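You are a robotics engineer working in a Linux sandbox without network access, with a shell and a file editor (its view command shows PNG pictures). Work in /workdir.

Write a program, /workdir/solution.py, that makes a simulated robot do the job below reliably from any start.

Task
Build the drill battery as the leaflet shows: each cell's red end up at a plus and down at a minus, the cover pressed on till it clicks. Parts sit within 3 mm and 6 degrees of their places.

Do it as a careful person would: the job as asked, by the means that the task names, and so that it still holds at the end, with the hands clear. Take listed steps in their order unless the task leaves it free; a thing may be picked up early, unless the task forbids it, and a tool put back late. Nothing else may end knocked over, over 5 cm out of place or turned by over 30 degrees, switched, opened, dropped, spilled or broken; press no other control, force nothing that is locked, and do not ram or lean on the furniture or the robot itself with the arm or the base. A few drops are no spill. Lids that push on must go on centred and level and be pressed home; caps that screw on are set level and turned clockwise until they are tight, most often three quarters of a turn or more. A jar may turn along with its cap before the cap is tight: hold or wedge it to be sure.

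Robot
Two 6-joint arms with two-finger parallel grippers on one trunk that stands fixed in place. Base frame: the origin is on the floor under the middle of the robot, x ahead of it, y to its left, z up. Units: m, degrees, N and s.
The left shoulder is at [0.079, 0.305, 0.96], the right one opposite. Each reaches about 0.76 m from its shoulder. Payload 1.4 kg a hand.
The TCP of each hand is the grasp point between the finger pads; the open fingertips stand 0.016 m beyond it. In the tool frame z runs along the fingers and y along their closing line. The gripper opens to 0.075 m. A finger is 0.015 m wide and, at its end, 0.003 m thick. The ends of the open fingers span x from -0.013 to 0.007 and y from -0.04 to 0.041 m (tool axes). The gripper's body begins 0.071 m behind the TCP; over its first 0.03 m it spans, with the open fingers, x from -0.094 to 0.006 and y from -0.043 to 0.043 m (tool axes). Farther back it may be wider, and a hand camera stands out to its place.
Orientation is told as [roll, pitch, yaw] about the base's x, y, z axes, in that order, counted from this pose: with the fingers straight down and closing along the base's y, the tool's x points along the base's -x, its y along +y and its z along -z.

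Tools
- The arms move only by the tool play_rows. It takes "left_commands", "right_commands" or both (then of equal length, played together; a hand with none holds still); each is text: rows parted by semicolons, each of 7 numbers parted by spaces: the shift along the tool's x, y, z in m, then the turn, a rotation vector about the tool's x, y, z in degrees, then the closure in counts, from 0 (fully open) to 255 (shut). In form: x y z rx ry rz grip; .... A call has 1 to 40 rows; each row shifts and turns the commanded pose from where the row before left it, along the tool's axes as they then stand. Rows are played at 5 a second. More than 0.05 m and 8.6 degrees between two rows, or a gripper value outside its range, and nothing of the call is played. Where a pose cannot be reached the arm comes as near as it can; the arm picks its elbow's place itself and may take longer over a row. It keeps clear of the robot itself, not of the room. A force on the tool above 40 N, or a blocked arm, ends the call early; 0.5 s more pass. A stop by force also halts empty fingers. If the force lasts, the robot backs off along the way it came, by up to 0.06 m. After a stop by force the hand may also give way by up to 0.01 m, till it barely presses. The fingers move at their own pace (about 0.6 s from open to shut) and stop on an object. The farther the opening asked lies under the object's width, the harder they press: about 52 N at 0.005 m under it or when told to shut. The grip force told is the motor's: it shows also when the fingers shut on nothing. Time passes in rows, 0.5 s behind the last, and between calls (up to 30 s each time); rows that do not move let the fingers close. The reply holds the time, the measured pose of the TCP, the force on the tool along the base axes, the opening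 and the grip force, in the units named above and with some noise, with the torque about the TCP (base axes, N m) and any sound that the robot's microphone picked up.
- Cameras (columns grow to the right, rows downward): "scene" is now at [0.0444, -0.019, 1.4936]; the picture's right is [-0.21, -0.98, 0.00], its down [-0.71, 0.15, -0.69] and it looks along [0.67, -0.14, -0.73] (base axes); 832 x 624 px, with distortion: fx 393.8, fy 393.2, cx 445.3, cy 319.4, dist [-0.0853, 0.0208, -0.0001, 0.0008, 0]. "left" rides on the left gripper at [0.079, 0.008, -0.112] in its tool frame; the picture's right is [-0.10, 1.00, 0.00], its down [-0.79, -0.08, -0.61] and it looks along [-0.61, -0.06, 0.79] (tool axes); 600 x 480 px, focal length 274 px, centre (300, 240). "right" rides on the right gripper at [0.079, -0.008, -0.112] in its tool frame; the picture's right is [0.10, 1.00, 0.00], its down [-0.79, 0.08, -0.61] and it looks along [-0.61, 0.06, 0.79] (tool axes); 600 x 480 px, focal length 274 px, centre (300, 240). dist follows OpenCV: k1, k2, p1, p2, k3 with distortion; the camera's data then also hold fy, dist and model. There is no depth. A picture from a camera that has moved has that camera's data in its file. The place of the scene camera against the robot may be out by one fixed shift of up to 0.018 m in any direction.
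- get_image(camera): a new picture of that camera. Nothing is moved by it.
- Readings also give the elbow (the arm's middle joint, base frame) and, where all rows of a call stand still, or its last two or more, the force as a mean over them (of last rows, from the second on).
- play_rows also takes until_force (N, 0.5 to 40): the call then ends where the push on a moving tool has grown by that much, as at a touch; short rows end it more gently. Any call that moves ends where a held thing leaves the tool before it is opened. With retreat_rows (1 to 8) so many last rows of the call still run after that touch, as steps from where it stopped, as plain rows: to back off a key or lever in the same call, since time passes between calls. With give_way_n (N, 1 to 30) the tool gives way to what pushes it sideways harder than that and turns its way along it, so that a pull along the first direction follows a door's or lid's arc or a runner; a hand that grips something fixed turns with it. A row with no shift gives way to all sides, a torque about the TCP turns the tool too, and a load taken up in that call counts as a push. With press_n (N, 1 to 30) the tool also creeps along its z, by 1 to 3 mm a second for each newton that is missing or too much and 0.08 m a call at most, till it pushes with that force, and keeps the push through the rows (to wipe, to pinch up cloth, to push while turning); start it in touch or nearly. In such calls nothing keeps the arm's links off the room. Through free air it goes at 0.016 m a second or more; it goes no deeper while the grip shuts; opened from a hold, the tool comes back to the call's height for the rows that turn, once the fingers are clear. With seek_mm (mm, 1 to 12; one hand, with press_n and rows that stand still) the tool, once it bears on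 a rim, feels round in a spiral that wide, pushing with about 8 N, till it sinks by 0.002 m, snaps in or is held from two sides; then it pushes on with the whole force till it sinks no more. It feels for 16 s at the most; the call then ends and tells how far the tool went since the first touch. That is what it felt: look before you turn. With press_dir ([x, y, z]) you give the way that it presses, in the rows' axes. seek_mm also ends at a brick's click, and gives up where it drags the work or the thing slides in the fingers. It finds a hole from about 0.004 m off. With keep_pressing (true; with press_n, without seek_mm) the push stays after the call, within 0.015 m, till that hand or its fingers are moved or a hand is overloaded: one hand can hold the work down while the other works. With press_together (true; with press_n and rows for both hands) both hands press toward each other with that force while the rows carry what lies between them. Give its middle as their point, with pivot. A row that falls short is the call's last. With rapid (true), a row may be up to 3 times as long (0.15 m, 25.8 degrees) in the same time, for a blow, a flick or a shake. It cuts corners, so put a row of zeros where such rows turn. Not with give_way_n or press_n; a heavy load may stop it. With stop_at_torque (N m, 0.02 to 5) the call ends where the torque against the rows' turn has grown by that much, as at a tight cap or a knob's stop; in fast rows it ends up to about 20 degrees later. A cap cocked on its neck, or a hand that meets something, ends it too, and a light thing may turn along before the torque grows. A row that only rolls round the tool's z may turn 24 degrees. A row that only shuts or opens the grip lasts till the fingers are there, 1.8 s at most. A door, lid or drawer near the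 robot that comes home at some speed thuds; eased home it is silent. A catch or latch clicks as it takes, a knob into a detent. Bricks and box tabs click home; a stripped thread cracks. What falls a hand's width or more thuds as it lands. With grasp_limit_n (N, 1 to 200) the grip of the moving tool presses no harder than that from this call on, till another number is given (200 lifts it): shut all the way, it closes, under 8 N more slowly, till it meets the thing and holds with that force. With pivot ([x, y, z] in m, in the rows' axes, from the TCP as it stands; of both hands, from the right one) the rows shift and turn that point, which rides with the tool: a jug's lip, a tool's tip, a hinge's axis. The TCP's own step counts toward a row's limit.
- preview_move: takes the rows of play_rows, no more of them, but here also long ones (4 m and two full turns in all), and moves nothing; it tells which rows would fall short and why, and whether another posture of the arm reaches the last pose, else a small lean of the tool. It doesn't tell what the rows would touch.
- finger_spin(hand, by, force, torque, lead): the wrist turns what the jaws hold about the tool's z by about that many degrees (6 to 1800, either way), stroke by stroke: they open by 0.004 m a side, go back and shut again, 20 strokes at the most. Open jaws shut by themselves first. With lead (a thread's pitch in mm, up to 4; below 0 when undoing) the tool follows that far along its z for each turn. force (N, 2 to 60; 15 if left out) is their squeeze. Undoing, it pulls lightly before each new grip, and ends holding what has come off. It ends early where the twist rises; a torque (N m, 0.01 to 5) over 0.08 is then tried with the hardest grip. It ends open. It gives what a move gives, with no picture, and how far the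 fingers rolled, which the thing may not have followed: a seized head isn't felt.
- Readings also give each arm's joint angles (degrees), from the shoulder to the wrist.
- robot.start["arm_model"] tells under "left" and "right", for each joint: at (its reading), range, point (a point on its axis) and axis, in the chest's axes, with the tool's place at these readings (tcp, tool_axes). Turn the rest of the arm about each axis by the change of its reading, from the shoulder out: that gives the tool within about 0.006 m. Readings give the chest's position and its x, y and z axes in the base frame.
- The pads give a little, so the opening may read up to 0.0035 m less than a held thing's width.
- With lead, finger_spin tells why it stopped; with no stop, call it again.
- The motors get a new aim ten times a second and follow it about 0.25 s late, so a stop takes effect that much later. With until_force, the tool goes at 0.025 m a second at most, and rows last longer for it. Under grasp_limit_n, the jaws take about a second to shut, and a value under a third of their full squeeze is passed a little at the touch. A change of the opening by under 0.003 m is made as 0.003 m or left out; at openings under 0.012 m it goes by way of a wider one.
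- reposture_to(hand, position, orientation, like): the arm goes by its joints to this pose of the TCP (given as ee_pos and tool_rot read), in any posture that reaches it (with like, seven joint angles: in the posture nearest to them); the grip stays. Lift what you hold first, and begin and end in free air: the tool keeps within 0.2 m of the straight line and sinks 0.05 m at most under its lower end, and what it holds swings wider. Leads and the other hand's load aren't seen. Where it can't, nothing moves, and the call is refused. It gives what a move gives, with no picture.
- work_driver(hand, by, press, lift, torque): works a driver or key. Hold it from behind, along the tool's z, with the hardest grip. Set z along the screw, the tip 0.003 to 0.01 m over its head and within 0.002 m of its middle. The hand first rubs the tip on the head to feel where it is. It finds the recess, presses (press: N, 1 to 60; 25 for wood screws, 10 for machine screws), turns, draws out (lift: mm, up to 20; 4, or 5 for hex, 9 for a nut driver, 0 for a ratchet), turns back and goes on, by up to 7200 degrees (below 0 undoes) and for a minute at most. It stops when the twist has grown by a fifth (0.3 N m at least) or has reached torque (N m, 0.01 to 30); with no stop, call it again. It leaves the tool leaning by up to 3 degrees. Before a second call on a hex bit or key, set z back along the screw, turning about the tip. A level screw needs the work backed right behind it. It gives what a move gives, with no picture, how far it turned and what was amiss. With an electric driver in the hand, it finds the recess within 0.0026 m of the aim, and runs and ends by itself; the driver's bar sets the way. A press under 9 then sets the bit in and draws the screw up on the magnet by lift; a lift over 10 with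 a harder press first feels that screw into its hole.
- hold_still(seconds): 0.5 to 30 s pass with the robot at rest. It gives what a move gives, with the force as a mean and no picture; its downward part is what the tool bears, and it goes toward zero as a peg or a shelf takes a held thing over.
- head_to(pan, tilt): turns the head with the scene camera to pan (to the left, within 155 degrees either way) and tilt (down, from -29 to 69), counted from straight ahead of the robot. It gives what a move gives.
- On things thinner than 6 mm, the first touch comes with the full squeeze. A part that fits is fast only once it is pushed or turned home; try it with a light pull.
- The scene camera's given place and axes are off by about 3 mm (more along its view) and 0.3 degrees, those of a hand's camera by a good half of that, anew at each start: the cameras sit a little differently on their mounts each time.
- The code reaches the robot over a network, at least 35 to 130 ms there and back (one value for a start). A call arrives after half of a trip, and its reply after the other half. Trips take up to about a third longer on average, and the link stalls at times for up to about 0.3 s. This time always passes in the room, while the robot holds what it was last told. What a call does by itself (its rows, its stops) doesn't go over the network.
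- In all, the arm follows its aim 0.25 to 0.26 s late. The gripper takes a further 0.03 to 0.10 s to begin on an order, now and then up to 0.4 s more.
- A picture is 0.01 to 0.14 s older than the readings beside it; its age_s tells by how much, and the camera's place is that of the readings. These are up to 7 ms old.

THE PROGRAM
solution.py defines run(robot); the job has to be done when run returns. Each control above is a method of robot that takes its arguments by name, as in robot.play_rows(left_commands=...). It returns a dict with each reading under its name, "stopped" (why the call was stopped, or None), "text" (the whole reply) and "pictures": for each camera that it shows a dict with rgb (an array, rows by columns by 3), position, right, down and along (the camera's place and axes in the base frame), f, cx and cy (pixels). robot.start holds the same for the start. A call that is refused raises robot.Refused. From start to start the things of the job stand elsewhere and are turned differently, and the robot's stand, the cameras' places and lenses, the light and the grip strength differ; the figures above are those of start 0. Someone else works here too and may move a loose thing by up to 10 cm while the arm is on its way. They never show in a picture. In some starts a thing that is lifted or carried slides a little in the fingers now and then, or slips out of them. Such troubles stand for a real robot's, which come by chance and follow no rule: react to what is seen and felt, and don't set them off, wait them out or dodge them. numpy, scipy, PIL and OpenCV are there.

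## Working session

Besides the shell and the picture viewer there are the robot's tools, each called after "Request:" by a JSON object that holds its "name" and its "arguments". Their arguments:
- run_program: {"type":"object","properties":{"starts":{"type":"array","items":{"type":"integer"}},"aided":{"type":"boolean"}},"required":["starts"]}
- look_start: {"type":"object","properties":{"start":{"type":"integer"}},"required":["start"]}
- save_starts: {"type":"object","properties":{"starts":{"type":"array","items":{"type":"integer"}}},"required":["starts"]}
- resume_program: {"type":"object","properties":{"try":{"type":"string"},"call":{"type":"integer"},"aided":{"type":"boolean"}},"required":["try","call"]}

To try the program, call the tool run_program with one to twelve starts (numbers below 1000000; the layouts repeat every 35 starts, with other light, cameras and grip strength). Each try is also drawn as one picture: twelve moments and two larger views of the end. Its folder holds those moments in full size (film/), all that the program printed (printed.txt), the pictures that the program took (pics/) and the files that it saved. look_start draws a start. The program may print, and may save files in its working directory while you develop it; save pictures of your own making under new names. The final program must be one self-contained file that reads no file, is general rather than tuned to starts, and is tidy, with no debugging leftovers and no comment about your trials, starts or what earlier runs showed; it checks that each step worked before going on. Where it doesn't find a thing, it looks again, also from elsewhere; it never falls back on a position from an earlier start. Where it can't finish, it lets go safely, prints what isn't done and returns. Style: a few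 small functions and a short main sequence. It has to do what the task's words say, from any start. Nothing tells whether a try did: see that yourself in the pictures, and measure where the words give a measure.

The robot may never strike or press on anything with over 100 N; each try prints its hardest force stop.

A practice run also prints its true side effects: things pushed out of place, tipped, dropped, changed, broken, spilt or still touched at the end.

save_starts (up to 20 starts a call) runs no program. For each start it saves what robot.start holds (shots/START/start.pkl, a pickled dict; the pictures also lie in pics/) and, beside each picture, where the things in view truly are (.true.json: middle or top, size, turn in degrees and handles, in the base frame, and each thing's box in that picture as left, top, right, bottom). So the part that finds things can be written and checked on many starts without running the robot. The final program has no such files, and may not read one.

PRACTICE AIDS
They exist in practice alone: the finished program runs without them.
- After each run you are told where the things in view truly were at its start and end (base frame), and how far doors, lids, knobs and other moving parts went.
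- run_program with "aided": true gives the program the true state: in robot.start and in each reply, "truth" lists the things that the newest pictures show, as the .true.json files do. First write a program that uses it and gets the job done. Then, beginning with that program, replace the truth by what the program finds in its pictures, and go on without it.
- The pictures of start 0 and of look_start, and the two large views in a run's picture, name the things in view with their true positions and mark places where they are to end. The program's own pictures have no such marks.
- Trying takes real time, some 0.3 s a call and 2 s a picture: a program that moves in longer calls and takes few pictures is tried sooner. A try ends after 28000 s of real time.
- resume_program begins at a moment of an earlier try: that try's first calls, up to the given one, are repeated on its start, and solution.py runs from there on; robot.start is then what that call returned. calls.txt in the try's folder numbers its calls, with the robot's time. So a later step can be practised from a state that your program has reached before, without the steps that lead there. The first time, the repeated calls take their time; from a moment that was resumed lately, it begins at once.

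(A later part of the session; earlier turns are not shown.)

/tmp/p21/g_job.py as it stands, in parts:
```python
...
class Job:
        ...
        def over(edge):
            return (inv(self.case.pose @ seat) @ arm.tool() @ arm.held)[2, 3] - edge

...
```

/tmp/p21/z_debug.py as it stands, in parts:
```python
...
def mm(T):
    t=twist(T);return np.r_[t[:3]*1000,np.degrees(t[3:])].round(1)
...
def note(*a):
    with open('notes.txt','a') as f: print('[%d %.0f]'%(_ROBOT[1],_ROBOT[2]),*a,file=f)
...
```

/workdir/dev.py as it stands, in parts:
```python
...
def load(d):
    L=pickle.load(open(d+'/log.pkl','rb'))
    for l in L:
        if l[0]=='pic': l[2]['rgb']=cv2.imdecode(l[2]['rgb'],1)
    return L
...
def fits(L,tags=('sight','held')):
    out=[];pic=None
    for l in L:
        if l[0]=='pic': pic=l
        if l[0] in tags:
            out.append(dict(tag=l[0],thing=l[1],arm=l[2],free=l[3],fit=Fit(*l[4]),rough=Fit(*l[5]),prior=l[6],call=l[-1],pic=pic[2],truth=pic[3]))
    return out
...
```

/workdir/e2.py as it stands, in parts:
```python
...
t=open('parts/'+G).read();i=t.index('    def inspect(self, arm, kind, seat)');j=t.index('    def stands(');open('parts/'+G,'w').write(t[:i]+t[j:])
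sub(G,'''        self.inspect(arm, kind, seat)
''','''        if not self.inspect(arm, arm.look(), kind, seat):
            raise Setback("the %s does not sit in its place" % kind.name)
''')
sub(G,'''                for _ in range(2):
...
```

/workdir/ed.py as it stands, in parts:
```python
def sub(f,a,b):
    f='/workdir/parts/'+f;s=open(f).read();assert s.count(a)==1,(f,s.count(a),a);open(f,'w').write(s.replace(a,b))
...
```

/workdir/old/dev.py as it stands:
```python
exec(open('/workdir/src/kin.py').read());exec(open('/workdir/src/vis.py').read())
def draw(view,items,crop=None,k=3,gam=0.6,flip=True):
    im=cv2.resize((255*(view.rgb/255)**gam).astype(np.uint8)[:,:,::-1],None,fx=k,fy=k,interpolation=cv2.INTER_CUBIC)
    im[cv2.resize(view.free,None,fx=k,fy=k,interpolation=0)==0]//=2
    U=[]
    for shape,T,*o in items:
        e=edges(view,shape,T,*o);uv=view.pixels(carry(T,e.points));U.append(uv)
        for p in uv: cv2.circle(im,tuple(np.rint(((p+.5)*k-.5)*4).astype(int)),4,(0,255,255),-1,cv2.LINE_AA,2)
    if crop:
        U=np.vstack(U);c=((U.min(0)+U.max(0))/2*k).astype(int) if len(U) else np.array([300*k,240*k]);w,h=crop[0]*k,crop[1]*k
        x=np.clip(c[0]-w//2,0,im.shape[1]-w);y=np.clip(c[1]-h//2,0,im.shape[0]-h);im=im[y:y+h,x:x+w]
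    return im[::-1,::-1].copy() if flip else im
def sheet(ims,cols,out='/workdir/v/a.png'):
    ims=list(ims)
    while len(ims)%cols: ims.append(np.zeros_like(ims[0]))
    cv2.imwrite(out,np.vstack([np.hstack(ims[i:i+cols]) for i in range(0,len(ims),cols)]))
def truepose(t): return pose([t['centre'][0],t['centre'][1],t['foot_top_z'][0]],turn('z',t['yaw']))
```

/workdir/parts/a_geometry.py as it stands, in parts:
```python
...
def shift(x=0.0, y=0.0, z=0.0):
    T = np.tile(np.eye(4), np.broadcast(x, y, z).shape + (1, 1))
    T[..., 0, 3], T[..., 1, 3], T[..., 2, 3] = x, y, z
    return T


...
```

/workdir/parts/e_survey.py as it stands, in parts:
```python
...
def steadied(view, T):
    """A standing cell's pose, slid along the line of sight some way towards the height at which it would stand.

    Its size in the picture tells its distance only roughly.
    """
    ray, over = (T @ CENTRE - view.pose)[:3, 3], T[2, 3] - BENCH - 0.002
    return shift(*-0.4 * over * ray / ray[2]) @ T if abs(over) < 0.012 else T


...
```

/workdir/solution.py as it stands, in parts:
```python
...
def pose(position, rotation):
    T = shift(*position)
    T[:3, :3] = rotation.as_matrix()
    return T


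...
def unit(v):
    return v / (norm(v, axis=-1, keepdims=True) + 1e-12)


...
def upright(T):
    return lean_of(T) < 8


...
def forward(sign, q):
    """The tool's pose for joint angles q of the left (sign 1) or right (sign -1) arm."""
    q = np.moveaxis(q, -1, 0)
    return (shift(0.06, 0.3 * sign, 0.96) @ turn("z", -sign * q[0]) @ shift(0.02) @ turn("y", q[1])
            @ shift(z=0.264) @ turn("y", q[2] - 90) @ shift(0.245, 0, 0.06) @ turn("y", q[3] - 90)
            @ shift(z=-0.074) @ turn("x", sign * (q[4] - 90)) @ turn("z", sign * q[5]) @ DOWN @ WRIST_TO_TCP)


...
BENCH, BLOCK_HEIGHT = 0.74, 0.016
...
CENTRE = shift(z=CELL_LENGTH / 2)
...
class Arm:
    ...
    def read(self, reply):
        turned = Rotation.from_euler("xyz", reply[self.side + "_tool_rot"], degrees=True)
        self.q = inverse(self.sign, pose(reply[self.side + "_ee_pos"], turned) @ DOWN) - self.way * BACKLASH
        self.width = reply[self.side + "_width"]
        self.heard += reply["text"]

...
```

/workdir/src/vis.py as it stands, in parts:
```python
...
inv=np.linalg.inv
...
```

View /workdir/v/a.png

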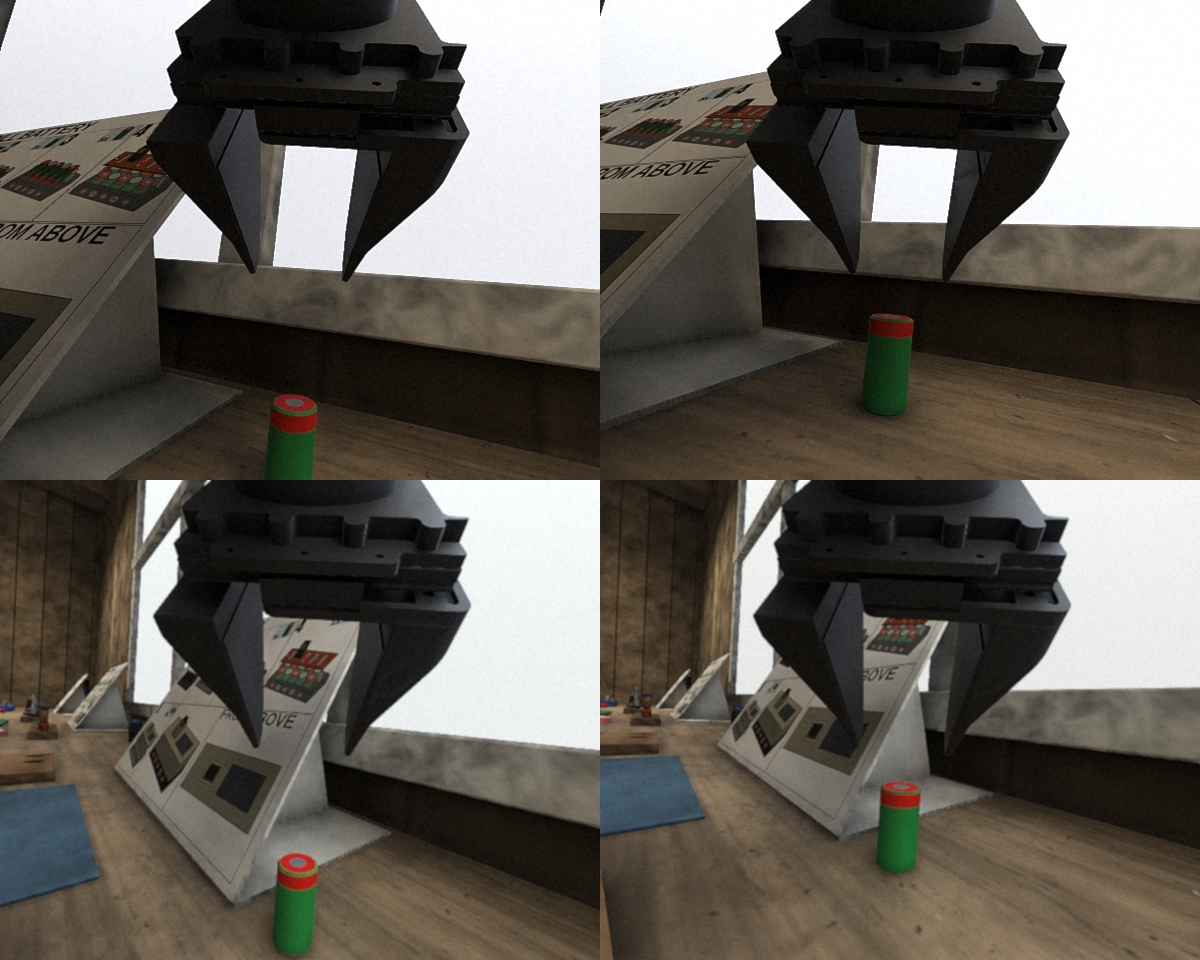

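```bash
cd /workdir && cat build.py ed.py && grep -n "note(\|keep(" parts/[a-y]*.py | cut -c1-220; sed -n 292,304p runs/041_start402/calls.txt; sed -n 264,276p runs/041_start410/calls.txt; ls t8*.py t9*.py 2>/dev/null
```

```text
import glob,sys,re
final='final' in sys.argv
extra=[a for a in sys.argv[1:] if a.endswith('.py')]
files=sorted(glob.glob('/workdir/parts/[a-y]_*.py'))+extra+([] if final else ['/workdir/parts/z_debug.py'])
text='\n\n'.join(open(f).read() for f in files)
if final: text=''.join(l for l in text.splitlines(True) if '#DBG' not in l)
open('/workdir/solution.py','w').write(text);compile(text,'solution.py','exec');print(len(text.splitlines()),'lines')
def sub(f,a,b):
    f='/workdir/parts/'+f;s=open(f).read();assert s.count(a)==1,(f,s.count(a),a);open(f,'w').write(s.replace(a,b))
def between(f,a,b,new):
    f='/workdir/parts/'+f;s=open(f).read();i=s.index(a);j=s.index(b,i);open(f,'w').write(s[:i]+new+s[j:])
parts/e_survey.py:86:        note("chart", part.kind.name, round(fit.score, 2), mm(fit.pose))  #DBG
parts/e_survey.py:121:        note("wide", rough.score, wide.score, mm(inv(prior) @ wide.pose))  #DBG
parts/e_survey.py:124:    note("rough %.2f" % rough.score)  #DBG
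parts/e_survey.py:152:    note("free %.2f against %.2f, lean %.0f" % (free.score, expected.score, lean_of(view.pose @ free.pose)))  #DBG
parts/e_survey.py:169:    if swung.score > max(expected.score + 0.08, 0.35): note("swung %.2f against %.2f" % (swung.score, expected.score))  #DBG
parts/g_job.py:68:        note("travel", arm.side, "arch", arch, "tries", len(routes), "gap %.3f" % max(r[1] for r in routes), goal.round())  #DBG
parts/g_job.py:100:            note("survey", len(self.missing(charts[-1])), [(t.kind.name[-6:], (t.pose[:2, 3] * 1000).round().tolist()) for t in charts[-1]])  #DBG
parts/g_job.py:120:        keep("sight", thing, arm, np.packbits(clear.free), fit, fit, prior)  #DBG
parts/g_job.py:121:        note("sight", thing.kind.name[-6:], "%.2f" % fit.score, mm(inv(prior) @ fit.pose))  #DBG
parts/g_job.py:148:        keep("held", thing, arm, np.packbits(view.free), fit, fit, prior)  #DBG
parts/g_job.py:149:        note("held", thing.kind.name[-6:], "%.2f" % fit.score, mm(inv(prior) @ fit.pose))  #DBG
parts/g_job.py:196:            note("errors", arm.side, arm.errors * np.repeat([1, 1000], 6))  #DBG
parts/g_job.py:212:        note("inspect", kind.name[-6:], np.round(scores, 2))  #DBG
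parts/g_job.py:224:            note("admit", guess.kind.name, mm(guess.pose), min(gaps, default=1))  #DBG
parts/g_job.py:256:        note("== take", thing.kind.name, arm.side, "cost %.1f" % plan.cost, plan.grip.width, "tilt %.0f" % (180 - lean_of(plan.grasp)), mm(plan.start), mm(plan.goal))  #DBG
parts/g_job.py:275:        note("reach", mm(inv(goal) @ arm.tool()))  #DBG
parts/g_job.py:283:        note("grasp", mm(inv(plan.grasp) @ inv(held)))  #DBG
parts/g_job.py:285:        note("width", arm.width)  #DBG
parts/g_job.py:313:        note("set down", mm(inv(goal) @ arm.tool() @ arm.held))  #DBG
parts/g_job.py:326:            note("aim", mm(inv(self.case.pose @ hover) @ arm.tool() @ arm.held))  #DBG
parts/g_job.py:350:                keep("hover", edge, arm, seat, self.case.pose, -nearer, 0)  #DBG
parts/g_job.py:353:                note("edge", edge, "OK" if past(edge) else "BLOCKED", mm(where()), arm.reply[arm.side + "_contact_force"])  #DBG
parts/g_job.py:356:                note("felt", mm(where()))  #DBG
parts/g_job.py:358:                note("STUCK", mm(where()))  #DBG
parts/g_job.py:366:            note("push", force, mm(inv(self.case.pose @ COVER_SEAT) @ arm.tool() @ arm.held), arm.reply[arm.side + "_contact_force"], arm.reply[arm.side + "_wrist_torque"])  #DBG
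parts/g_job.py:502:                note("SETBACK", setback)  #DBG
292 497.6 s play_rows
293 498.6 s play_rows
294 500.1 s play_rows
295 500.2 s get_image
296 507.6 s play_rows
297 507.6 s get_image
298 509.6 s play_rows
299 509.7 s get_image
300 511.6 s play_rows
301 512.6 s play_rows
302 514.0 s play_rows
303 514.7 s reposture_to
304 517.1 s play_rows
264 430.9 s play_rows
265 431.8 s play_rows
266 433.4 s play_rows
267 433.5 s get_image
268 440.5 s play_rows
269 440.6 s get_image
270 442.4 s play_rows
271 442.4 s get_image
272 444.2 s play_rows
273 445.2 s play_rows
274 446.2 s play_rows
275 446.9 s reposture_to
276 449.3 s play_rows
t8.py
t80.py
t81.py
t82.py
t83.py
t84.py
t85.py
t86.py
t87.py
t88.py
t89.py
t9.py
```

```bash
cd /workdir && python - <<'E'
from ed import *
sub('e_survey.py','''    return shift(*-0.4 * over * ray''','''    note("steadied over %.1f" % (1000 * over), "ray", (1000 * ray).round(), "cell", mm(T))  #DBG
    return shift(*-0.4 * over * ray''')
E
python build.py; cat t84.py t85.py t86.py | head -120
```

```text
1579 lines
from dev import *
R=[]
for r in sorted(glob.glob('runs/0[23]*')):
    if not os.path.exists(r+'/log.pkl'): continue
    try: L=pickle.load(open(r+'/log.pkl','rb'))
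    except Exception as e: continue
    F=fits(L)
    for a,b in zip(F,F[1:]):
        if a['tag']=='sight' and b['tag']=='held' and 'cell' in a['thing']['kind'] and upright(a['thing']['pose']) and a['thing']['pose'][2,3]<BENCH+0.015 and b['call']-a['call']<9:
            A=a['arm'];s=1 if A['side']=='left' else -1;e=b['arm']['errors']
            cam=shift(*e[6:9])@forward(s,A['q']+e[:6])@shift(*e[9:])@A['mount']
            W=cam@a['fit'].pose
            if not upright(W): continue
            top=(W@shift(z=0.038))[:3,3];ray=unit(top-cam[:3,3])
            d=(inv(b['prior'])@b['fit'].pose@shift(z=0.038))[:3,3]-[0,0,0.038];d=W[:3,:3]@d
            R.append(((top[2]-0.038-BENCH-0.002)*1000,d@ray*1000,d[2]*1000,a['fit'].score,'down' in a['thing']['kind'],int(r[5:8]),int(r.split('start')[1]),a['call']))
R=np.array(R);np.save('v/R.npy',R);print(len(R))
for k in (0,1):
    S=R[R[:,4]==k];print('down' if k else 'up',len(S),'resid z',np.percentile(S[:,0],[1,10,50,90,99]).round(1),'along ray',np.percentile(S[:,1],[1,10,50,90,99]).round(1),'corr',np.corrcoef(S[:,0],S[:,1])[0,1].round(2),'slope',np.polyfit(S[:,0],S[:,1],1).round(2))
print(R[np.argsort(-np.abs(R[:,0]))[:20]].round(1))
print(R[np.argsort(-np.abs(R[:,1]))[:12]].round(1))
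from dev import *
R=np.load('v/R.npy')
for k in (0,0.25,0.4,0.5,0.75):
    e=R[:,1]-k*R[:,0]/0.72;print(k,'mean %.2f sd %.2f'%(e.mean(),e.std()),np.percentile(e,[0,1,99,100]).round(1))
F=[f for f in fits(load('runs/037_start245')) if f['tag']=='sight' and f['call']==66][0]
A=F['arm'];e=A['errors'];ims=[]
for n in ('085','087','102','105','118','120'):
    j=json.load(open('runs/035_start245/pics/%s_right.json'%n));j['rgb']=cv2.imread('runs/035_start245/pics/%s_right.png'%n)[:,:,::-1]
    v=View(j);q=inverse(-1,v.pose@inv(A['mount']))
    v.pose=shift(*e[6:9])@forward(-1,q+e[:6])@shift(*e[9:])@A['mount']
    t=thing_of(F);fit=find_cell(v,t,40,[]);W=v.pose@fit.pose
    print(n,'%.2f'%fit.score,mm(W),mm(t.pose)[:3])
    ims.append(label(draw(v,[(t.kind.shape+[SOCKET],fit.pose)],(70,90),4),n))
sheet(ims,6)
from dev import *
def pic(f):
    j=json.load(open(f+'.json'));j['rgb']=cv2.imread(f+'.png')[:,:,::-1];return j
job=Job(FakeRobot(17))
for a in job.arms: a.wariness=0.7
job.things=chart(View(pic('runs/039_start367/pics/024_scene')),[job.case,job.board,job.cover])
print([(t.kind.name,mm(t.pose)[[0,1,5]]) for t in job.things if t.kind not in CELLS])
pickle.dump([(t.kind.name,t.pose) for t in job.things],open('v/w367a.pkl','wb'))
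job.case.parts=list(STEPS[:10])
job.things=chart(View(pic('runs/039_start367/pics/405_scene')),[job.case,job.board,job.cover])
print([(t.kind.name,mm(t.pose)[[0,1,5]]) for t in job.things])
pickle.dump([(t.kind.name,t.pose) for t in job.things],open('v/w367b.pkl','wb'))
b=job.board;goal,look=way_in(BOARD,job.case.pose@BOARD_SEAT);S=job.stands(b);sol=job.solids(b)
print('direct',plan_transfers(job.arms,BOARD,b.pose,[goal],look,sol)[0].cost,'seating',seating_costs(job.arms,BOARD,goal[None],look,sol))
first=plan_transfers(job.arms,BOARD,b.pose,S,ABOVE,sol)
for s,p in zip(S,first):
    o=plan_transfers(job.arms,BOARD,s,[goal],look,sol)[0]
    print(mm(s)[[0,1,5]],'%.1f %.1f'%(p.cost,o.cost),p.arm and p.arm.side,o.arm and o.arm.side)
```

Request:
{"name": "run_program", "arguments": {"starts": [402,410], "aided": true}}

```text
start 402: the program ran to its end; ended at 564 s after 352 calls; force stops 0; side effects: none; picture: runs/042_start402/film.png
truly, at the start (base frame, m): battery case middle [0.537, 0.025, 0.771], turned -164.0 degrees; battery cell middle [0.398, 0.379, 0.761], turned 107.0 degrees; battery cell middle [0.515, 0.285, 0.765], turned 90.0 degrees; battery cell middle [0.559, 0.425, 0.761], turned 179.0 degrees; battery cell middle [0.657, 0.39, 0.761], turned 35.0 degrees; battery cell middle [0.519, -0.154, 0.765], turned 90.0 degrees; battery cell middle [0.519, -0.209, 0.765], turned 90.0 degrees; battery cell middle [0.519, -0.264, 0.765], turned 90.0 degrees; battery cell middle [0.579, -0.154, 0.765], turned 90.0 degrees; battery cell middle [0.778, -0.197, 0.761], turned -113.0 degrees; link board middle [0.42, 0.246, 0.765], turned 77.0 degrees; battery cover middle [0.418, -0.164, 0.77], turned -99.0 degrees; punch box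 middle [0.33, -0.54, 0.748], turned -4.0 degrees; brown mailer left inner wall middle [0.348, -0.642, 0.741], turned to -0.0 degrees (shut 90.0, open 0.0); brown mailer left wall top middle [0.348, -0.674, 0.741], turned to -0.0 degrees (shut 90.0, open 0.0); brown mailer left front ear middle [0.273, -0.719, 0.741], turned to -0.0 degrees (shut 90.0, open 0.0)
truly, at the end (base frame, m): battery case middle [0.536, 0.094, 0.771], turned -45.0 degrees; link board middle [0.536, 0.093, 0.815], turned -45.0 degrees; battery cover middle [0.536, 0.094, 0.796], turned -45.0 degrees; punch box middle [0.33, -0.54, 0.748], turned -4.0 degrees; brown mailer left inner wall middle [0.348, -0.642, 0.741], turned to -0.0 degrees (shut 90.0, open 0.0); brown mailer left wall top middle [0.348, -0.674, 0.741], turned to -0.0 degrees (shut 90.0, open 0.0); brown mailer left front ear middle [0.273, -0.719, 0.741], turned to -0.0 degrees (shut 90.0, open 0.0); brown mailer left outer wall middle [0.348, -0.707, 0.741], turned to -0.0 degrees (shut 90.0, open 0.0); brown mailer left back ear middle [0.424, -0.719, 0.741], turned to 0.0 degrees (shut 90.0, open 0.0); brown mailer front wall middle [0.272, -0.815, 0.741], turned to 0.0 degrees (shut 90.0, open 0.0); brown mailer middle [0.348, -0.815, 0.741], turned -90.0 degrees
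truly, parts that move: brown mailer left inner wall turns from 90 (shut) to 0 (open) degrees: -0 at the start, -0 to -0 on the way, -0 at the end; brown mailer left wall top turns from 90 (shut) to 0 (open) degrees: -0 at the start, -0 to -0 on the way, -0 at the end; brown mailer left front ear turns from 90 (shut) to 0 (open) degrees: -0 at the start, -0 to -0 on the way, -0 at the end; brown mailer left outer wall turns from 90 (shut) to 0 (open) degrees: -0 at the start, -0 to -0 on the way, -0 at the end; brown mailer left back ear turns from 90 (shut) to 0 (open) degrees: 0 at the start, 0 to 0 on the way, 0 at the end; brown mailer front wall turns from 90 (shut) to 0 (open) degrees: 0 at the start, 0 to 0 on the way, 0 at the end

start 410: the program ran to its end; ended at 616 s after 381 calls; force stops 0; side effects: none; picture: runs/042_start410/film.png
truly, at the start (base frame, m): battery case middle [0.461, 0.015, 0.77], turned 37.0 degrees; battery cell middle [0.592, 0.395, 0.761], turned 179.0 degrees; battery cell middle [0.525, 0.28, 0.765], turned 90.0 degrees; battery cell middle [0.525, 0.225, 0.765], turned 90.0 degrees; battery cell middle [0.675, 0.309, 0.761], turned 7.0 degrees; battery cell middle [0.651, 0.216, 0.761], turned -134.0 degrees; battery cell middle [0.505, -0.191, 0.765], turned 97.0 degrees; battery cell middle [0.512, -0.245, 0.765], turned 97.0 degrees; battery cell middle [0.519, -0.3, 0.765], turned 97.0 degrees; battery cell middle [0.565, -0.183, 0.765], turned 97.0 degrees; battery cell middle [0.704, -0.214, 0.761], turned 20.0 degrees; link board middle [0.433, 0.264, 0.765], turned -89.0 degrees; battery cover middle [0.415, -0.155, 0.77], turned -87.0 degrees; punch box middle [0.33, -0.54, 0.748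], turned -4.0 degrees; brown mailer left inner wall middle [0.348, -0.642, 0.741], turned to -0.0 degrees (shut 90.0, open 0.0); brown mailer left wall top middle [0.348, -0.674, 0.741], turned to -0.0 degrees (shut 90.0, open 0.0)
truly, at the end (base frame, m): battery case middle [0.515, 0.011, 0.771], turned -76.0 degrees; battery cell middle [0.502, 0.008, 0.768], turned -24.0 degrees; battery cell middle [0.497, 0.031, 0.768], turned 145.0 degrees; battery cell middle [0.49, 0.056, 0.768], turned 99.0 degrees; battery cell middle [0.509, -0.016, 0.768], turned 143.0 degrees; battery cell middle [0.515, -0.041, 0.768], turned 3.0 degrees; link board middle [0.514, 0.011, 0.815], turned -76.0 degrees; battery cover middle [0.515, 0.011, 0.796], turned -76.0 degrees; punch box middle [0.33, -0.54, 0.748], turned -4.0 degrees; brown mailer left inner wall middle [0.348, -0.642, 0.741], turned to -0.0 degrees (shut 90.0, open 0.0); brown mailer left wall top middle [0.348, -0.674, 0.741], turned to -0.0 degrees (shut 90.0, open 0.0); brown mailer left front ear middle [0.273, -0.72, 0.741], turned to -0.0 degrees (shut 90.0, open 0.0); brown mailer left outer wall middle [0.348, -0.707, 0.741], turned to -0.0 degrees (shut 90.0, open 0.0); brown mailer left back ear middle [0.423, -0.72, 0.741], turned to 0.0 degrees (shut 90.0, open 0.0); brown mailer front wall middle [0.271, -0.815, 0.741], turned to 0.0 degrees (shut 90.0, open 0.0); brown mailer middle [0.348, -0.815, 0.741], turned -90.0 degrees
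truly, parts that move: brown mailer left inner wall turns from 90 (shut) to 0 (open) degrees: -0 at the start, -0 to -0 on the way, -0 at the end; brown mailer left wall top turns from 90 (shut) to 0 (open) degrees: -0 at the start, -0 to -0 on the way, -0 at the end; brown mailer left front ear turns from 90 (shut) to 0 (open) degrees: -0 at the start, -0 to -0 on the way, -0 at the end; brown mailer front wall turns from 90 (shut) to 0 (open) degrees: 0 at the start, 0 to 0 on the way, 0 at the end; brown mailer left lid wing turns from 90 (shut) to 0 (open) degrees: 0 at the start, 0 to 0 on the way, 0 at the end; brown mailer left outer wall turns from 90 (shut) to 0 (open) degrees: -0 at the start, -0 to -0 on the way, -0 at the end; brown mailer left back ear turns from 90 (shut) to 0 (open) degrees: 0 at the start, 0 to 0 on the way, 0 at the end
```

```bash
cd /workdir && python build.py final >/dev/null; for s in 402 410; do echo "=== $s"; grep -A16 "== take cell" runs/042_start$s/notes.txt | grep "== take\|steadied\|reach\|grasp\|width\|held\|sight" | cut -c1-190 | tail -44; grep -c SETBACK runs/042_start$s/notes.txt; done; cat dev.py | head -80
```

```text
=== 402
[212 338] reach [ 0.5 -0.9  1.2 -0.1  0.2  0.1]
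[212 338] grasp [ 0.5 -0.9  1.2 -0.1  0.2  0.1]
[213 338] width 0.0211
[215 340] held end up 0.57 [-1.5 -0.6  0.1  0.3  0.1 -0. ]
[217 345] held end up 0.57 [ 0.  -0.  -0.1  0.1  0.2 -0. ]
[217 345] sight case 0.69 [-2.5 -0.5  0.5  0.1 -0.2  1.3]
[219 348] held end up 0.57 [ 0.   0.1 -0.   0.   0.   0. ]
[219 348] sight case 0.70 [-0.4 -0.2 -0.4  0.   0.  -0. ]
[230 362] == take cell with its red end down right cost 2.4 0.022 tilt 45 [ 528.2 -262.3  742.    -0.     0.     0. ] [552.6  72.8 762.9  -0.1  -0.2   0.8]
[234 374] sight d down 0.61 [-4.1  0.3  0.3 -0.1  0.   0. ]
[234 374] steadied over 0.2 ray [ 137.    6. -105.] cell [ 524.8 -262.1  742.2   -0.1    0.     0.1]
[236 375] sight d down 0.57 [-0.   0.4 -0.7 -0.   0.   0. ]
[236 375] steadied over -0.5 ray [142.   8. -74.] cell [ 525.5 -261.7  741.5   -0.     0.     0.1]
[237 377] reach [ 0.4  0.4 -0.5 -0.2  0.   0.1]
[237 377] grasp [ 0.4  0.4 -0.5 -0.2  0.   0.1]
[238 378] width 0.0211
[240 380] held d down 0.65 [ 1.6 -0.1 -0.9 -0.6  0.1  0. ]
[242 386] held d down 0.45 [ 0.   0.  -0.  -0.1  0.  -0. ]
[242 386] sight case 0.66 [ 2.3 -1.2  1.  -0.1  0.1 -1.2]
[244 390] held d down 0.55 [ 0.   0.  -0.  -0.1  0.1 -0. ]
[244 390] sight case 0.63 [ 1.1  0.3 -0.4  0.  -0.  -0.1]
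[263 410] == take cell with its red end up right cost 6.5 0.022 tilt 60 [ 782.6 -192.1  742.    -0.     0.    15. ] [506.   11.6 743.    0.    0.   31. ]
[265 418] sight end up 0.68 [ 2.9 -3.6 -3.8 -0.   0.1  0. ]
[265 418] steadied over -3.8 ray [138.  43. -71.] cell [ 785.6 -194.2  738.2   -0.     0.1   15.1]
[267 419] sight end up 0.76 [ 2.3 -0.3 -1.8 -0.1  0.  -0. ]
[267 419] steadied over -4.0 ray [139.  45. -38.] cell [ 784.7 -194.2  738.    -0.1   -0.    15.1]
[268 422] reach [-1.7  1.3  0.9 -0.1 -0.3 -0.1]
[268 422] grasp [-1.7  1.3  0.9 -0.1 -0.3 -0.1]
[269 422] width 0.0207
[271 424] held end up 0.35 [ 6.6  1.1 -2.3  0.   0.  -0. ]
[273 431] held end up 0.36 [-0.  -0.1  0.  -0.1  0.1  0. ]
[277 438] == take cell with its red end up left cost 1.9 0.022 tilt 35 [506.1  11.9 739.4  -0.   -0.1 -29.1] [571.3  51.7 763.4  -0.2   0.   -0.2]
[281 452] sight end up 0.78 [ 0.7 -0.9  4.3 -0.   0.  -0. ]
[281 452] steadied over 1.8 ray [ 116.  -71. -127.] cell [506.3  10.8 743.8  -0.   -0.1 -29.1]
[283 453] sight end up 0.80 [-1.  -0.1  0.6  0.   0.1 -0. ]
[283 453] steadied over 1.6 ray [112. -73. -96.] cell [505.9  10.9 743.6   0.    0.1 -29.1]
[284 455] reach [-2.1 -0.1 -1.5  0.1 -0.1 -0.2]
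[284 455] grasp [-2.1 -0.1 -1.5  0.1 -0.1 -0.2]
[285 456] width 0.0211
[287 458] held end up 0.61 [-3.5 -0.4  1.  -0.4  0.3  0. ]
[289 462] held end up 0.65 [ 0.  -0.2 -0.2 -0.3  0.3  0. ]
[289 462] sight case 0.62 [-3.6 -0.2 -0.5  0.4 -0.3  0.6]
[291 466] held end up 0.67 [ 0.1  0.  -0.  -0.  -0.1  0. ]
[291 466] sight case 0.62 [ 0.  -0.3  0.3 -0.   0.   0. ]
0
=== 410
[221 356] sight end up 0.80 [ 1.1  0.1 -0.7  0.1  0.1 -0. ]
[221 356] steadied over -1.9 ray [136.  -8. -99.] cell [667.2 302.2 740.1   0.1   0.1   0.1]
[222 357] reach [-1.3 -0.6 -0.1  0.  -0.4 -0. ]
[222 357] grasp [-1.3 -0.6 -0.1  0.  -0.4 -0. ]
[223 358] width 0.0209
[225 360] held end up 0.53 [-1.  -0.3 -0.2  0.4  0.1 -0. ]
[227 365] held end up 0.52 [ 0.  -0.1 -0.1  0.1  0.1 -0. ]
[227 365] sight case 0.67 [ 3.5 -1.4  0.1  0.7 -0.1 -2.1]
[229 368] held end up 0.49 [ 0.   0.  -0.  -0.   0.1  0. ]
[229 368] sight case 0.67 [-0.5  1.   0.1  0.  -0.1  0.2]
[244 385] == take cell with its red end down right cost 1.3 0.022 tilt 20 [ 513.5 -307.8  742.    -0.     0.     0. ] [504.2 -22.9 762.5   0.1  -0.5  44.8]
[248 397] sight d down 0.48 [-1.8 -2.1  1.8 -0.  -0.  -0. ]
[248 397] steadied over 1.7 ray [ 113.    6. -163.] cell [ 512.  -309.6  743.7   -0.    -0.     0. ]
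[250 401] sight d down 0.51 [-0.2 -0.7 -0.1 -0.  -0.  -0. ]
[250 401] steadied over 0.9 ray [ 116.    6. -131.] cell [ 512.5 -309.9  742.9   -0.     0.     0.1]
[251 404] reach [-0.7  0.2 -0.7 -0.2  0.  -0. ]
[251 404] grasp [-0.7  0.2 -0.7 -0.2  0.  -0. ]
[252 405] width 0.0209
[254 407] held d down 0.48 [ 0.2 -0.4 -1.2 -0.3 -0.   0. ]
[256 411] held d down 0.50 [-0.1  0.   0.  -0.1  0.3  0. ]
[256 411] sight case 0.61 [-1.6 -2.6 -0.7 -0.6  0.2  2. ]
[268 429] == take cell with its red end up right cost 2.7 0.022 tilt 50 [ 694.6 -219.2  742.    -0.     0.    45. ] [494.5 136.4 743.    0.    0.   45.1]
[270 434] sight end up 0.76 [ 2.5 -4.6 -6.1 -0.1  0.   0. ]
[270 434] steadied over -6.0 ray [ 99. 106. -99.] cell [ 699.  -220.3  736.    -0.1    0.    44.9]
[272 436] sight end up 0.70 [ 2.7  1.1 -3.1 -0.1  0.   0. ]
[272 436] steadied over -6.5 ray [ 98. 108. -67.] cell [ 697.3 -220.   735.5   -0.1    0.    44.9]
[273 438] reach [-1.3  0.7  0.   0.2 -0.2  0. ]
[273 438] grasp [-1.3  0.7  0.   0.2 -0.2  0. ]
[274 439] width 0.0207
[276 441] held end up 0.55 [ 4.4  0.8 -3.3  0.1  0.  -0. ]
[278 446] held end up 0.57 [ 0. -0. -0. -0.  0. -0.]
[283 454] == take cell with its red end up left cost 1.7 0.022 tilt 30 [497.4 140.5 744.9   0.9  -0.8 -14.7] [508.5 -45.2 762.4   0.1   0.2 -28.1]
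[287 468] sight end up 0.76 [ 3.7 -3.5 -3.  -0.   0.1 -0. ]
[287 468] steadied over -0.1 ray [ 127.  -42. -145.] cell [500.1 136.2 741.9   0.9  -0.7 -14.7]
[289 471] sight end up 0.77 [-0.6 -0.5  0.3  0.   0.1  0. ]
[289 471] steadied over 0.2 ray [ 123.  -42. -108.] cell [498.8 135.3 742.2   0.    0.1 -14.7]
[290 472] reach [-0.6 -0.2  0.2  0.1  0.   0. ]
[290 472] grasp [-0.6 -0.2  0.2  0.1  0.   0. ]
[291 473] width 0.0209
[293 475] held end up 0.55 [-2.   0.   0.6  0.3  0.4 -0. ]
[295 480] held end up 0.55 [ 0.1  0.  -0.1  0.1  0.  -0. ]
[295 480] sight case 0.58 [ 4.5  0.7  1.4  0.9 -0.4 -2.4]
[297 484] held end up 0.53 [ 0.   0.  -0.1 -0.   0.2  0. ]
[297 484] sight case 0.57 [ 1.2  0.2  0.2 -0.   0.   0. ]
0
import pickle,sys,glob,os,json,time
for _f in sorted(glob.glob('/workdir/parts/[a-y]_*.py')): exec(compile(open(_f).read(),_f,'exec'))
np.set_printoptions(precision=4,suppress=True,linewidth=170)
def draw(view,items,crop=None,k=3,gam=0.6,flip=True,gap=0.002):
    im=cv2.resize((255*(view.rgb/255)**gam).astype(np.uint8)[:,:,::-1],None,fx=k,fy=k,interpolation=cv2.INTER_CUBIC)
    m=cv2.resize(view.free,None,fx=k,fy=k,interpolation=0)==0
    im[m]=im[m]*[1,.7,.7]
    U=[]
    for shape,T,*o in items:
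        e=visible_edges(view,shape,T,o[0] if o else (),gap);uv=view.pixels(carry(T,e.points));U.append(uv)
        for p in uv: cv2.circle(im,tuple(np.rint(((p+.5)*k-.5)*4).astype(int)),3 if k>1 else 1,(0,255,255),-1,cv2.LINE_AA,2)
    if crop:
        U=np.vstack(U) if U else [];c=((U.min(0)+U.max(0))/2*k).astype(int) if len(U) else np.array([300*k,240*k],int);w,h=int(crop[0]*k),int(crop[1]*k)
        x=np.clip(c[0]-w//2,0,im.shape[1]-w);y=np.clip(c[1]-h//2,0,im.shape[0]-h);im=im[y:y+h,x:x+w]
    return im[::-1,::-1].copy() if flip else im
def label(im,t): cv2.putText(im,str(t),(4,16),0,0.5,(0,255,255),1,cv2.LINE_AA);return im
def sheet(ims,cols,out='/workdir/v/a.png'):
    ims=list(ims)
    while len(ims)%cols: ims.append(np.zeros_like(ims[0]))
    cv2.imwrite(out,np.vstack([np.hstack(ims[i:i+cols]) for i in range(0,len(ims),cols)]))
def truepose(t): return shift(t['centre'][0],t['centre'][1],t['foot_top_z'][0])@turn('z',t['yaw'] if t['name']!='battery cell' else 0)
def readpose(r,side): return pose(r[side+'_ee_pos'],Rotation.from_euler('xyz',r[side+'_tool_rot'],degrees=True))@DOWN
def mm(T): t=twist(T);return np.r_[t[:3]*1000,np.degrees(t[3:])].round(1)
def load(d):
    L=pickle.load(open(d+'/log.pkl','rb'))
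    for l in L:
        if l[0]=='pic': l[2]['rgb']=cv2.imdecode(l[2]['rgb'],1)
    return L
def surveys(): return sorted(glob.glob('/workdir/runs/008_*')+glob.glob('/workdir/runs/009_*'),key=lambda d:int(d.split('start')[1]))
class FakeRobot:
    def __init__(s,k=0): s.start=pickle.load(open(f'/workdir/shots/{k}/start.pkl','rb'))
KINDS={k.name:k for k in (BLOCK,CASE,BOARD,COVER,MAT,LEAFLET,PLUS_CELL,MINUS_CELL)}
def tilt_of(p): return round(float(np.degrees(np.arccos(-p.grasp[2,2]))*np.sign(-p.grasp[2,0] or 1)*-1))
def note(*a): pass
def keep(*a): pass
def trace(*a): pass
def fits(L,tags=('sight','held')):
    out=[];pic=None
    for l in L:
        if l[0]=='pic': pic=l
        if l[0] in tags:
            out.append(dict(tag=l[0],thing=l[1],arm=l[2],free=l[3],fit=Fit(*l[4]),rough=Fit(*l[5]),prior=l[6],call=l[-1],pic=pic[2],truth=pic[3]))
    return out
def view_of(f):
    v=View(f['pic']);v.free=np.unpackbits(f['free']).reshape(v.free.shape);return v
def thing_of(f):
    t=Thing(KINDS[f['thing']['kind']],f['thing']['pose']);t.parts=[(KINDS[k],s) for k,s in f['thing']['parts']];return t
```

```bash
cd /workdir && cat > t90.py <<'E'
from dev import *
R=[]
for r in sorted(glob.glob('runs/0[234]*')):
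    if not os.path.exists(r+'/log.pkl'): continue
    try: L=pickle.load(open(r+'/log.pkl','rb'))
    except Exception as e: continue
    has='def steadied' in open(r+'/solution.py').read()
    F=fits(L)
    for a,b in zip(F,F[1:]):
        if a['tag']=='sight' and b['tag']=='held' and 'cell' in a['thing']['kind'] and upright(a['thing']['pose']) and a['thing']['pose'][2,3]<BENCH+0.015 and b['call']-a['call']<9:
            A=a['arm'];s=1 if A['side']=='left' else -1;e=b['arm']['errors']
            cam=shift(*e[6:9])@forward(s,A['q']+e[:6])@shift(*e[9:])@A['mount']
            W=cam@a['fit'].pose
            if not upright(W): continue
            ray=(W@CENTRE-cam)[:3,3];over=W[2,3]-BENCH-0.002
            sh=-0.4*over*ray/ray[2]*(has and abs(over)<0.012)
            d=(inv(b['prior'])@b['fit'].pose@shift(z=0.038))[:3,3]-[0,0,0.038];d=W[:3,:3]@d+sh
            h=unit(ray*[1,1,0])
            tz=[t for t in (a['truth'] or []) if t['name']=='battery cell' and norm(np.array(t['centre'][:2])-W[:2,3])<0.025]
            R.append((over*1000,d@h*1000,d[2]*1000,a['fit'].score,'down' in a['thing']['kind'],int(r[5:8]),int(r.split('start')[1]),a['call'],-unit(ray)[2],A['q'][2],b['fit'].score,tz[0]['foot_top_z'][0] if tz else 0,norm(ray)))
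R=np.array(R);np.save('v/R2.npy',R);print(len(R))
E
python t90.py && cat > t91.py <<'E'
from dev import *
R=np.load('v/R2.npy');over,dh,dz,score,down,run,st,call,sin,elbow,hs,tz,dist=R.T
cos=np.sqrt(1-sin**2)
def show(name,m):
    if m.sum()<4: return
    p=np.polyfit(over[m],dh[m],1)
    print('%-22s n %4d over %.1f sd %.1f | dh mean %.1f sd %.1f min %.1f max %.1f | slope %.2f (v29 applies %.2f) corr %.2f'%(name,m.sum(),over[m].mean(),over[m].std(),dh[m].mean(),dh[m].std(),dh[m].min(),dh[m].max(),p[0],np.mean(0.4*cos[m]/sin[m]),np.corrcoef(over[m],dh[m])[0,1]))
for lo,hi in ((0,.35),(.35,.45),(.45,.55),(.55,.65),(.65,.75),(.75,1)): show('sin %.2f-%.2f'%(lo,hi),(sin>lo)&(sin<=hi))
for lo,hi in ((0,.4),(.4,.5),(.5,.6),(.6,.7),(.7,1)): show('score %.2f-%.2f'%(lo,hi),(score>lo)&(score<=hi))
for lo,hi in ((0,45),(45,55),(55,70),(70,90),(90,180)): show('elbow %d-%d'%(lo,hi),(elbow>lo)&(elbow<=hi))
show('down',down>0);show('up',down==0)
print('over dh dz score down run start call sin elbow heldscore tz dist')
print(R[np.argsort(-np.abs(dh))[:25]].round(2))
print(R[np.argsort(-np.abs(over))[:15]].round(2))
E
python t91.py
```

```text
779
sin 0.00-0.35          n   11 over -3.0 sd 4.0 | dh mean 0.0 sd 0.9 min -1.8 max 1.7 | slope -0.08 (v29 applies 1.42) corr -0.35
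sin 0.35-0.45          n   22 over -2.7 sd 3.7 | dh mean -1.0 sd 1.4 min -4.1 max 2.1 | slope 0.28 (v29 applies 0.90) corr 0.73
sin 0.45-0.55          n   63 over -1.0 sd 3.6 | dh mean -0.9 sd 1.8 min -5.7 max 2.5 | slope 0.30 (v29 applies 0.70) corr 0.60
sin 0.55-0.65          n  117 over 0.4 sd 2.9 | dh mean -1.0 sd 1.6 min -5.5 max 5.1 | slope 0.38 (v29 applies 0.51) corr 0.69
sin 0.65-0.75          n  247 over 0.2 sd 2.9 | dh mean -0.9 sd 1.4 min -5.4 max 5.3 | slope 0.34 (v29 applies 0.39) corr 0.70
sin 0.75-1.00          n  319 over 0.7 sd 2.8 | dh mean -0.7 sd 1.3 min -4.0 max 4.5 | slope 0.32 (v29 applies 0.30) corr 0.72
score 0.40-0.50        n   21 over 1.8 sd 1.5 | dh mean 0.8 sd 1.4 min -1.2 max 5.1 | slope 0.64 (v29 applies 0.41) corr 0.66
score 0.50-0.60        n  119 over 2.3 sd 1.8 | dh mean 0.5 sd 1.4 min -3.7 max 5.3 | slope 0.27 (v29 applies 0.41) corr 0.36
score 0.60-0.70        n  193 over 1.6 sd 2.6 | dh mean -0.2 sd 1.1 min -5.7 max 2.6 | slope 0.17 (v29 applies 0.44) corr 0.40
score 0.70-1.00        n  445 over -1.1 sd 2.9 | dh mean -1.5 sd 1.1 min -5.5 max 1.7 | slope 0.23 (v29 applies 0.43) corr 0.62
elbow 0-45             n    5 over -3.8 sd 1.7 | dh mean -0.3 sd 0.9 min -1.8 max 0.6 | slope -0.42 (v29 applies 1.73) corr -0.81
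elbow 45-55            n   52 over -0.4 sd 4.5 | dh mean -0.5 sd 1.8 min -4.2 max 5.1 | slope 0.24 (v29 applies 0.69) corr 0.60
elbow 55-70            n  151 over -0.7 sd 3.8 | dh mean -1.1 sd 1.6 min -5.7 max 5.3 | slope 0.28 (v29 applies 0.49) corr 0.66
elbow 70-90            n  151 over 0.7 sd 3.0 | dh mean -0.8 sd 1.3 min -4.2 max 2.6 | slope 0.29 (v29 applies 0.37) corr 0.67
elbow 90-180           n  420 over 0.4 sd 2.5 | dh mean -0.7 sd 1.4 min -5.4 max 4.5 | slope 0.38 (v29 applies 0.37) corr 0.68
down                   n  383 over 2.4 sd 1.5 | dh mean 0.1 sd 1.2 min -5.4 max 5.3 | slope 0.34 (v29 applies 0.39) corr 0.45
up                     n  396 over -1.9 sd 2.7 | dh mean -1.7 sd 1.0 min -5.7 max 1.7 | slope 0.14 (v29 applies 0.47) corr 0.36
over dh dz score down run start call sin elbow heldscore tz dist
[[ -8.43  -5.65   2.4    0.68   0.    27.    74.   261.     0.54  58.8    0.42   0.74   0.16]
 [ -7.23  -5.52   3.08   0.71   0.    33.   144.   204.     0.65  65.5    0.46   0.74   0.17]
 [ -7.19  -5.44   3.09   0.72   0.    27.    74.   209.     0.65  65.4    0.52   0.74   0.17]
 [  2.01  -5.35   3.56   0.63   1.    20.    10.   149.     0.64 102.01   0.35   0.74   0.17]
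 [  6.33   5.3   -4.27   0.52   1.    37.   245.    68.     0.7   67.04   0.58   0.74   0.17]
 [  4.69   5.13  -1.06   0.46   1.    29.    86.   153.     0.55  54.1    0.61   0.74   0.16]
 [ -8.1   -4.54   2.16   0.72   0.    24.    39.   247.     0.55  58.89   0.49   0.     0.16]
 [ -7.37  -4.5    2.1    0.79   0.    24.    39.   189.     0.66  65.24   0.58   0.     0.17]
 [  6.09   4.48  -3.16   0.51   1.    29.    81.    43.     0.75  94.33   0.59   0.74   0.17]
 [ -7.06  -4.47   2.31   0.73   0.    30.   109.   244.     0.66  64.11   0.53   0.74   0.17]
 [ -3.42  -4.46   1.91   0.8    0.    25.    53.   174.     0.64 117.72   0.59   0.74   0.17]
 [ -6.17  -4.17   3.39   0.8    0.    24.    37.   267.     0.7   54.15   0.65   0.     0.17]
 [ -0.54  -4.16   2.28   0.74   0.    27.    74.   150.     0.69  79.67   0.56   0.74   0.17]
 [ -6.25  -4.14   0.5    0.73   0.    23.    19.   620.     0.42  47.67   0.54   0.74   0.16]
 [  0.33  -3.99   3.66   0.65   1.    30.   106.   432.     0.75  63.56   0.47   0.     0.17]
 [ -1.24  -3.85   0.73   0.82   0.    26.    82.   452.     0.52 142.62   0.67   0.74   0.16]
 [ -5.9   -3.84   1.8    0.83   0.    29.    82.   215.     0.59  59.68   0.6    0.74   0.17]
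 [ -7.59  -3.77   4.     0.79   0.    26.    85.   224.     0.8   73.94   0.77   0.74   0.18]
 [  5.45   3.77  -0.46   0.51   1.    25.    44.   189.     0.59  56.5    0.62   0.74   0.16]
 [ -3.88  -3.72   1.68   0.82   0.    30.   105.   407.     0.59 109.99   0.67   0.74   0.17]
 [  2.3   -3.67   2.12   0.56   1.    20.    10.   252.     0.7   72.2    0.43   0.74   0.17]
 [  2.1   -3.63   1.52   0.62   1.    25.    40.   324.     0.65  86.99   0.44   0.74   0.17]
 [ -4.92  -3.58   0.75   0.77   0.    27.    70.   241.     0.46  60.48   0.54   0.74   0.16]
 [ -2.05  -3.52   2.88   0.81   0.    26.    85.   280.     0.82 145.94   0.7    0.74   0.18]
 [ -3.61  -3.43   1.05   0.83   0.    27.    70.   191.     0.59 110.67   0.64   0.74   0.17]]
[[ -8.43  -5.65   2.4    0.68   0.    27.    74.   261.     0.54  58.8    0.42   0.74   0.16]
 [ -8.1   -4.54   2.16   0.72   0.    24.    39.   247.     0.55  58.89   0.49   0.     0.16]
 [ -7.59  -3.77   4.     0.79   0.    26.    85.   224.     0.8   73.94   0.77   0.74   0.18]
 [ -7.37  -4.5    2.1    0.79   0.    24.    39.   189.     0.66  65.24   0.58   0.     0.17]
 [ -7.23  -5.52   3.08   0.71   0.    33.   144.   204.     0.65  65.5    0.46   0.74   0.17]
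 [ -7.19  -5.44   3.09   0.72   0.    27.    74.   209.     0.65  65.4    0.52   0.74   0.17]
 [ -7.15  -2.5    1.02   0.83   0.    20.     9.   280.     0.67  70.34   0.69   0.74   0.17]
 [ -7.08   1.68  -2.09   0.63   0.    33.   144.   252.     0.46  55.26   0.55   0.74   0.16]
 [ -7.08  -1.73   2.4    0.83   0.    25.    50.   199.     0.75  80.05   0.7    0.74   0.17]
 [ -7.06  -4.47   2.31   0.73   0.    30.   109.   244.     0.66  64.11   0.53   0.74   0.17]
 [ -7.06  -3.12   3.09   0.79   0.    29.   120.    96.     0.8   75.97   0.78   0.74   0.18]
 [ -6.91  -2.81   3.     0.78   0.    27.    85.    97.     0.79  74.78   0.73   0.74   0.18]
 [ -6.82  -1.48   1.07   0.79   0.    25.    44.   160.     0.65  62.56   0.64   0.74   0.17]
 [ -6.81  -2.89   3.71   0.79   0.    29.   120.    49.     0.83 132.49   0.76   0.74   0.19]
 [  6.62   0.52  -1.4    0.74   1.    26.    84.   260.     0.75  54.69   0.6    0.74   0.17]]
```

```bash
cd /workdir && cat > t92.py <<'E'
from dev import *
R=np.load('v/R2.npy');over,dh,dz,score,down,run,st,call,sin,elbow,hs,tz,dist=R.T
cos=np.sqrt(1-sin**2)
for name,s in [('none',0*over),('v29',0.4*over/sin),('A .4',0.4*over),('B .65 sin',0.65*over*sin),('B .8 sin',0.8*over*sin),('B .8 sin clip -3',0.8*over.clip(-3)*sin),('B .8 sin clip -2',0.8*over.clip(-2)*sin),('B .8 sin clip 0',0.8*over.clip(0)*sin),('A .55 clip -2',0.55*over.clip(-2))]:
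    e=dh-s*cos;z=dz+s*sin
    print('%-18s dh mean %.2f sd %.2f'%(name,e.mean(),e.std()),np.percentile(e,[0,1,99,100]).round(1),' dz mean %.2f sd %.2f'%(z.mean(),z.std()),np.percentile(z,[0,1,99,100]).round(1),'flat',np.percentile(e[sin<0.46],[0,100]).round(1))
E
python t92.py
```

```text
none               dh mean -0.81 sd 1.43 [-5.7 -4.2  2.4  5.3]  dz mean 0.32 sd 1.28 [-4.3 -2.7  3.5  4.2] flat [-4.1  2.1]
v29                dh mean -0.75 sd 1.56 [-6.3 -3.9  6.4  8.6]  dz mean 0.40 sd 1.11 [-4.9 -2.6  2.9  4.4] flat [-6.1  8.6]
A .4               dh mean -0.83 sd 1.12 [-6.  -3.3  2.6  4.2]  dz mean 0.41 sd 0.95 [-3.4 -1.8  2.7  4.1] flat [-2.1  3.9]
B .65 sin          dh mean -0.88 sd 1.07 [-6.  -3.3  2.1  3.7]  dz mean 0.45 sd 0.93 [-3.1 -1.5  2.7  4.2] flat [-2.6  2.9]
B .8 sin           dh mean -0.90 sd 1.09 [-6.1 -3.3  2.1  4. ]  dz mean 0.48 sd 0.98 [-3.3 -1.6  2.9  4.6] flat [-2.3  3.2]
B .8 sin clip -3   dh mean -1.01 sd 1.07 [-6.1 -4.   1.9  3.4]  dz mean 0.59 sd 0.95 [-2.6 -1.5  3.   4.6] flat [-3.2  2.5]
B .8 sin clip -2   dh mean -1.10 sd 1.07 [-6.1 -4.   1.8  3.4]  dz mean 0.68 sd 0.93 [-2.4 -1.4  3.   4.6] flat [-3.5  2.2]
B .8 sin clip 0    dh mean -1.34 sd 1.15 [-6.1 -4.5  1.7  3.4]  dz mean 0.91 sd 1.00 [-2.1 -1.3  3.8  4.6] flat [-4.1  1.7]
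A .55 clip -2      dh mean -1.07 sd 1.10 [-6.2 -4.   2.   3. ]  dz mean 0.64 sd 0.95 [-2.6 -1.5  3.   4.3] flat [-3.1  2.7]
```

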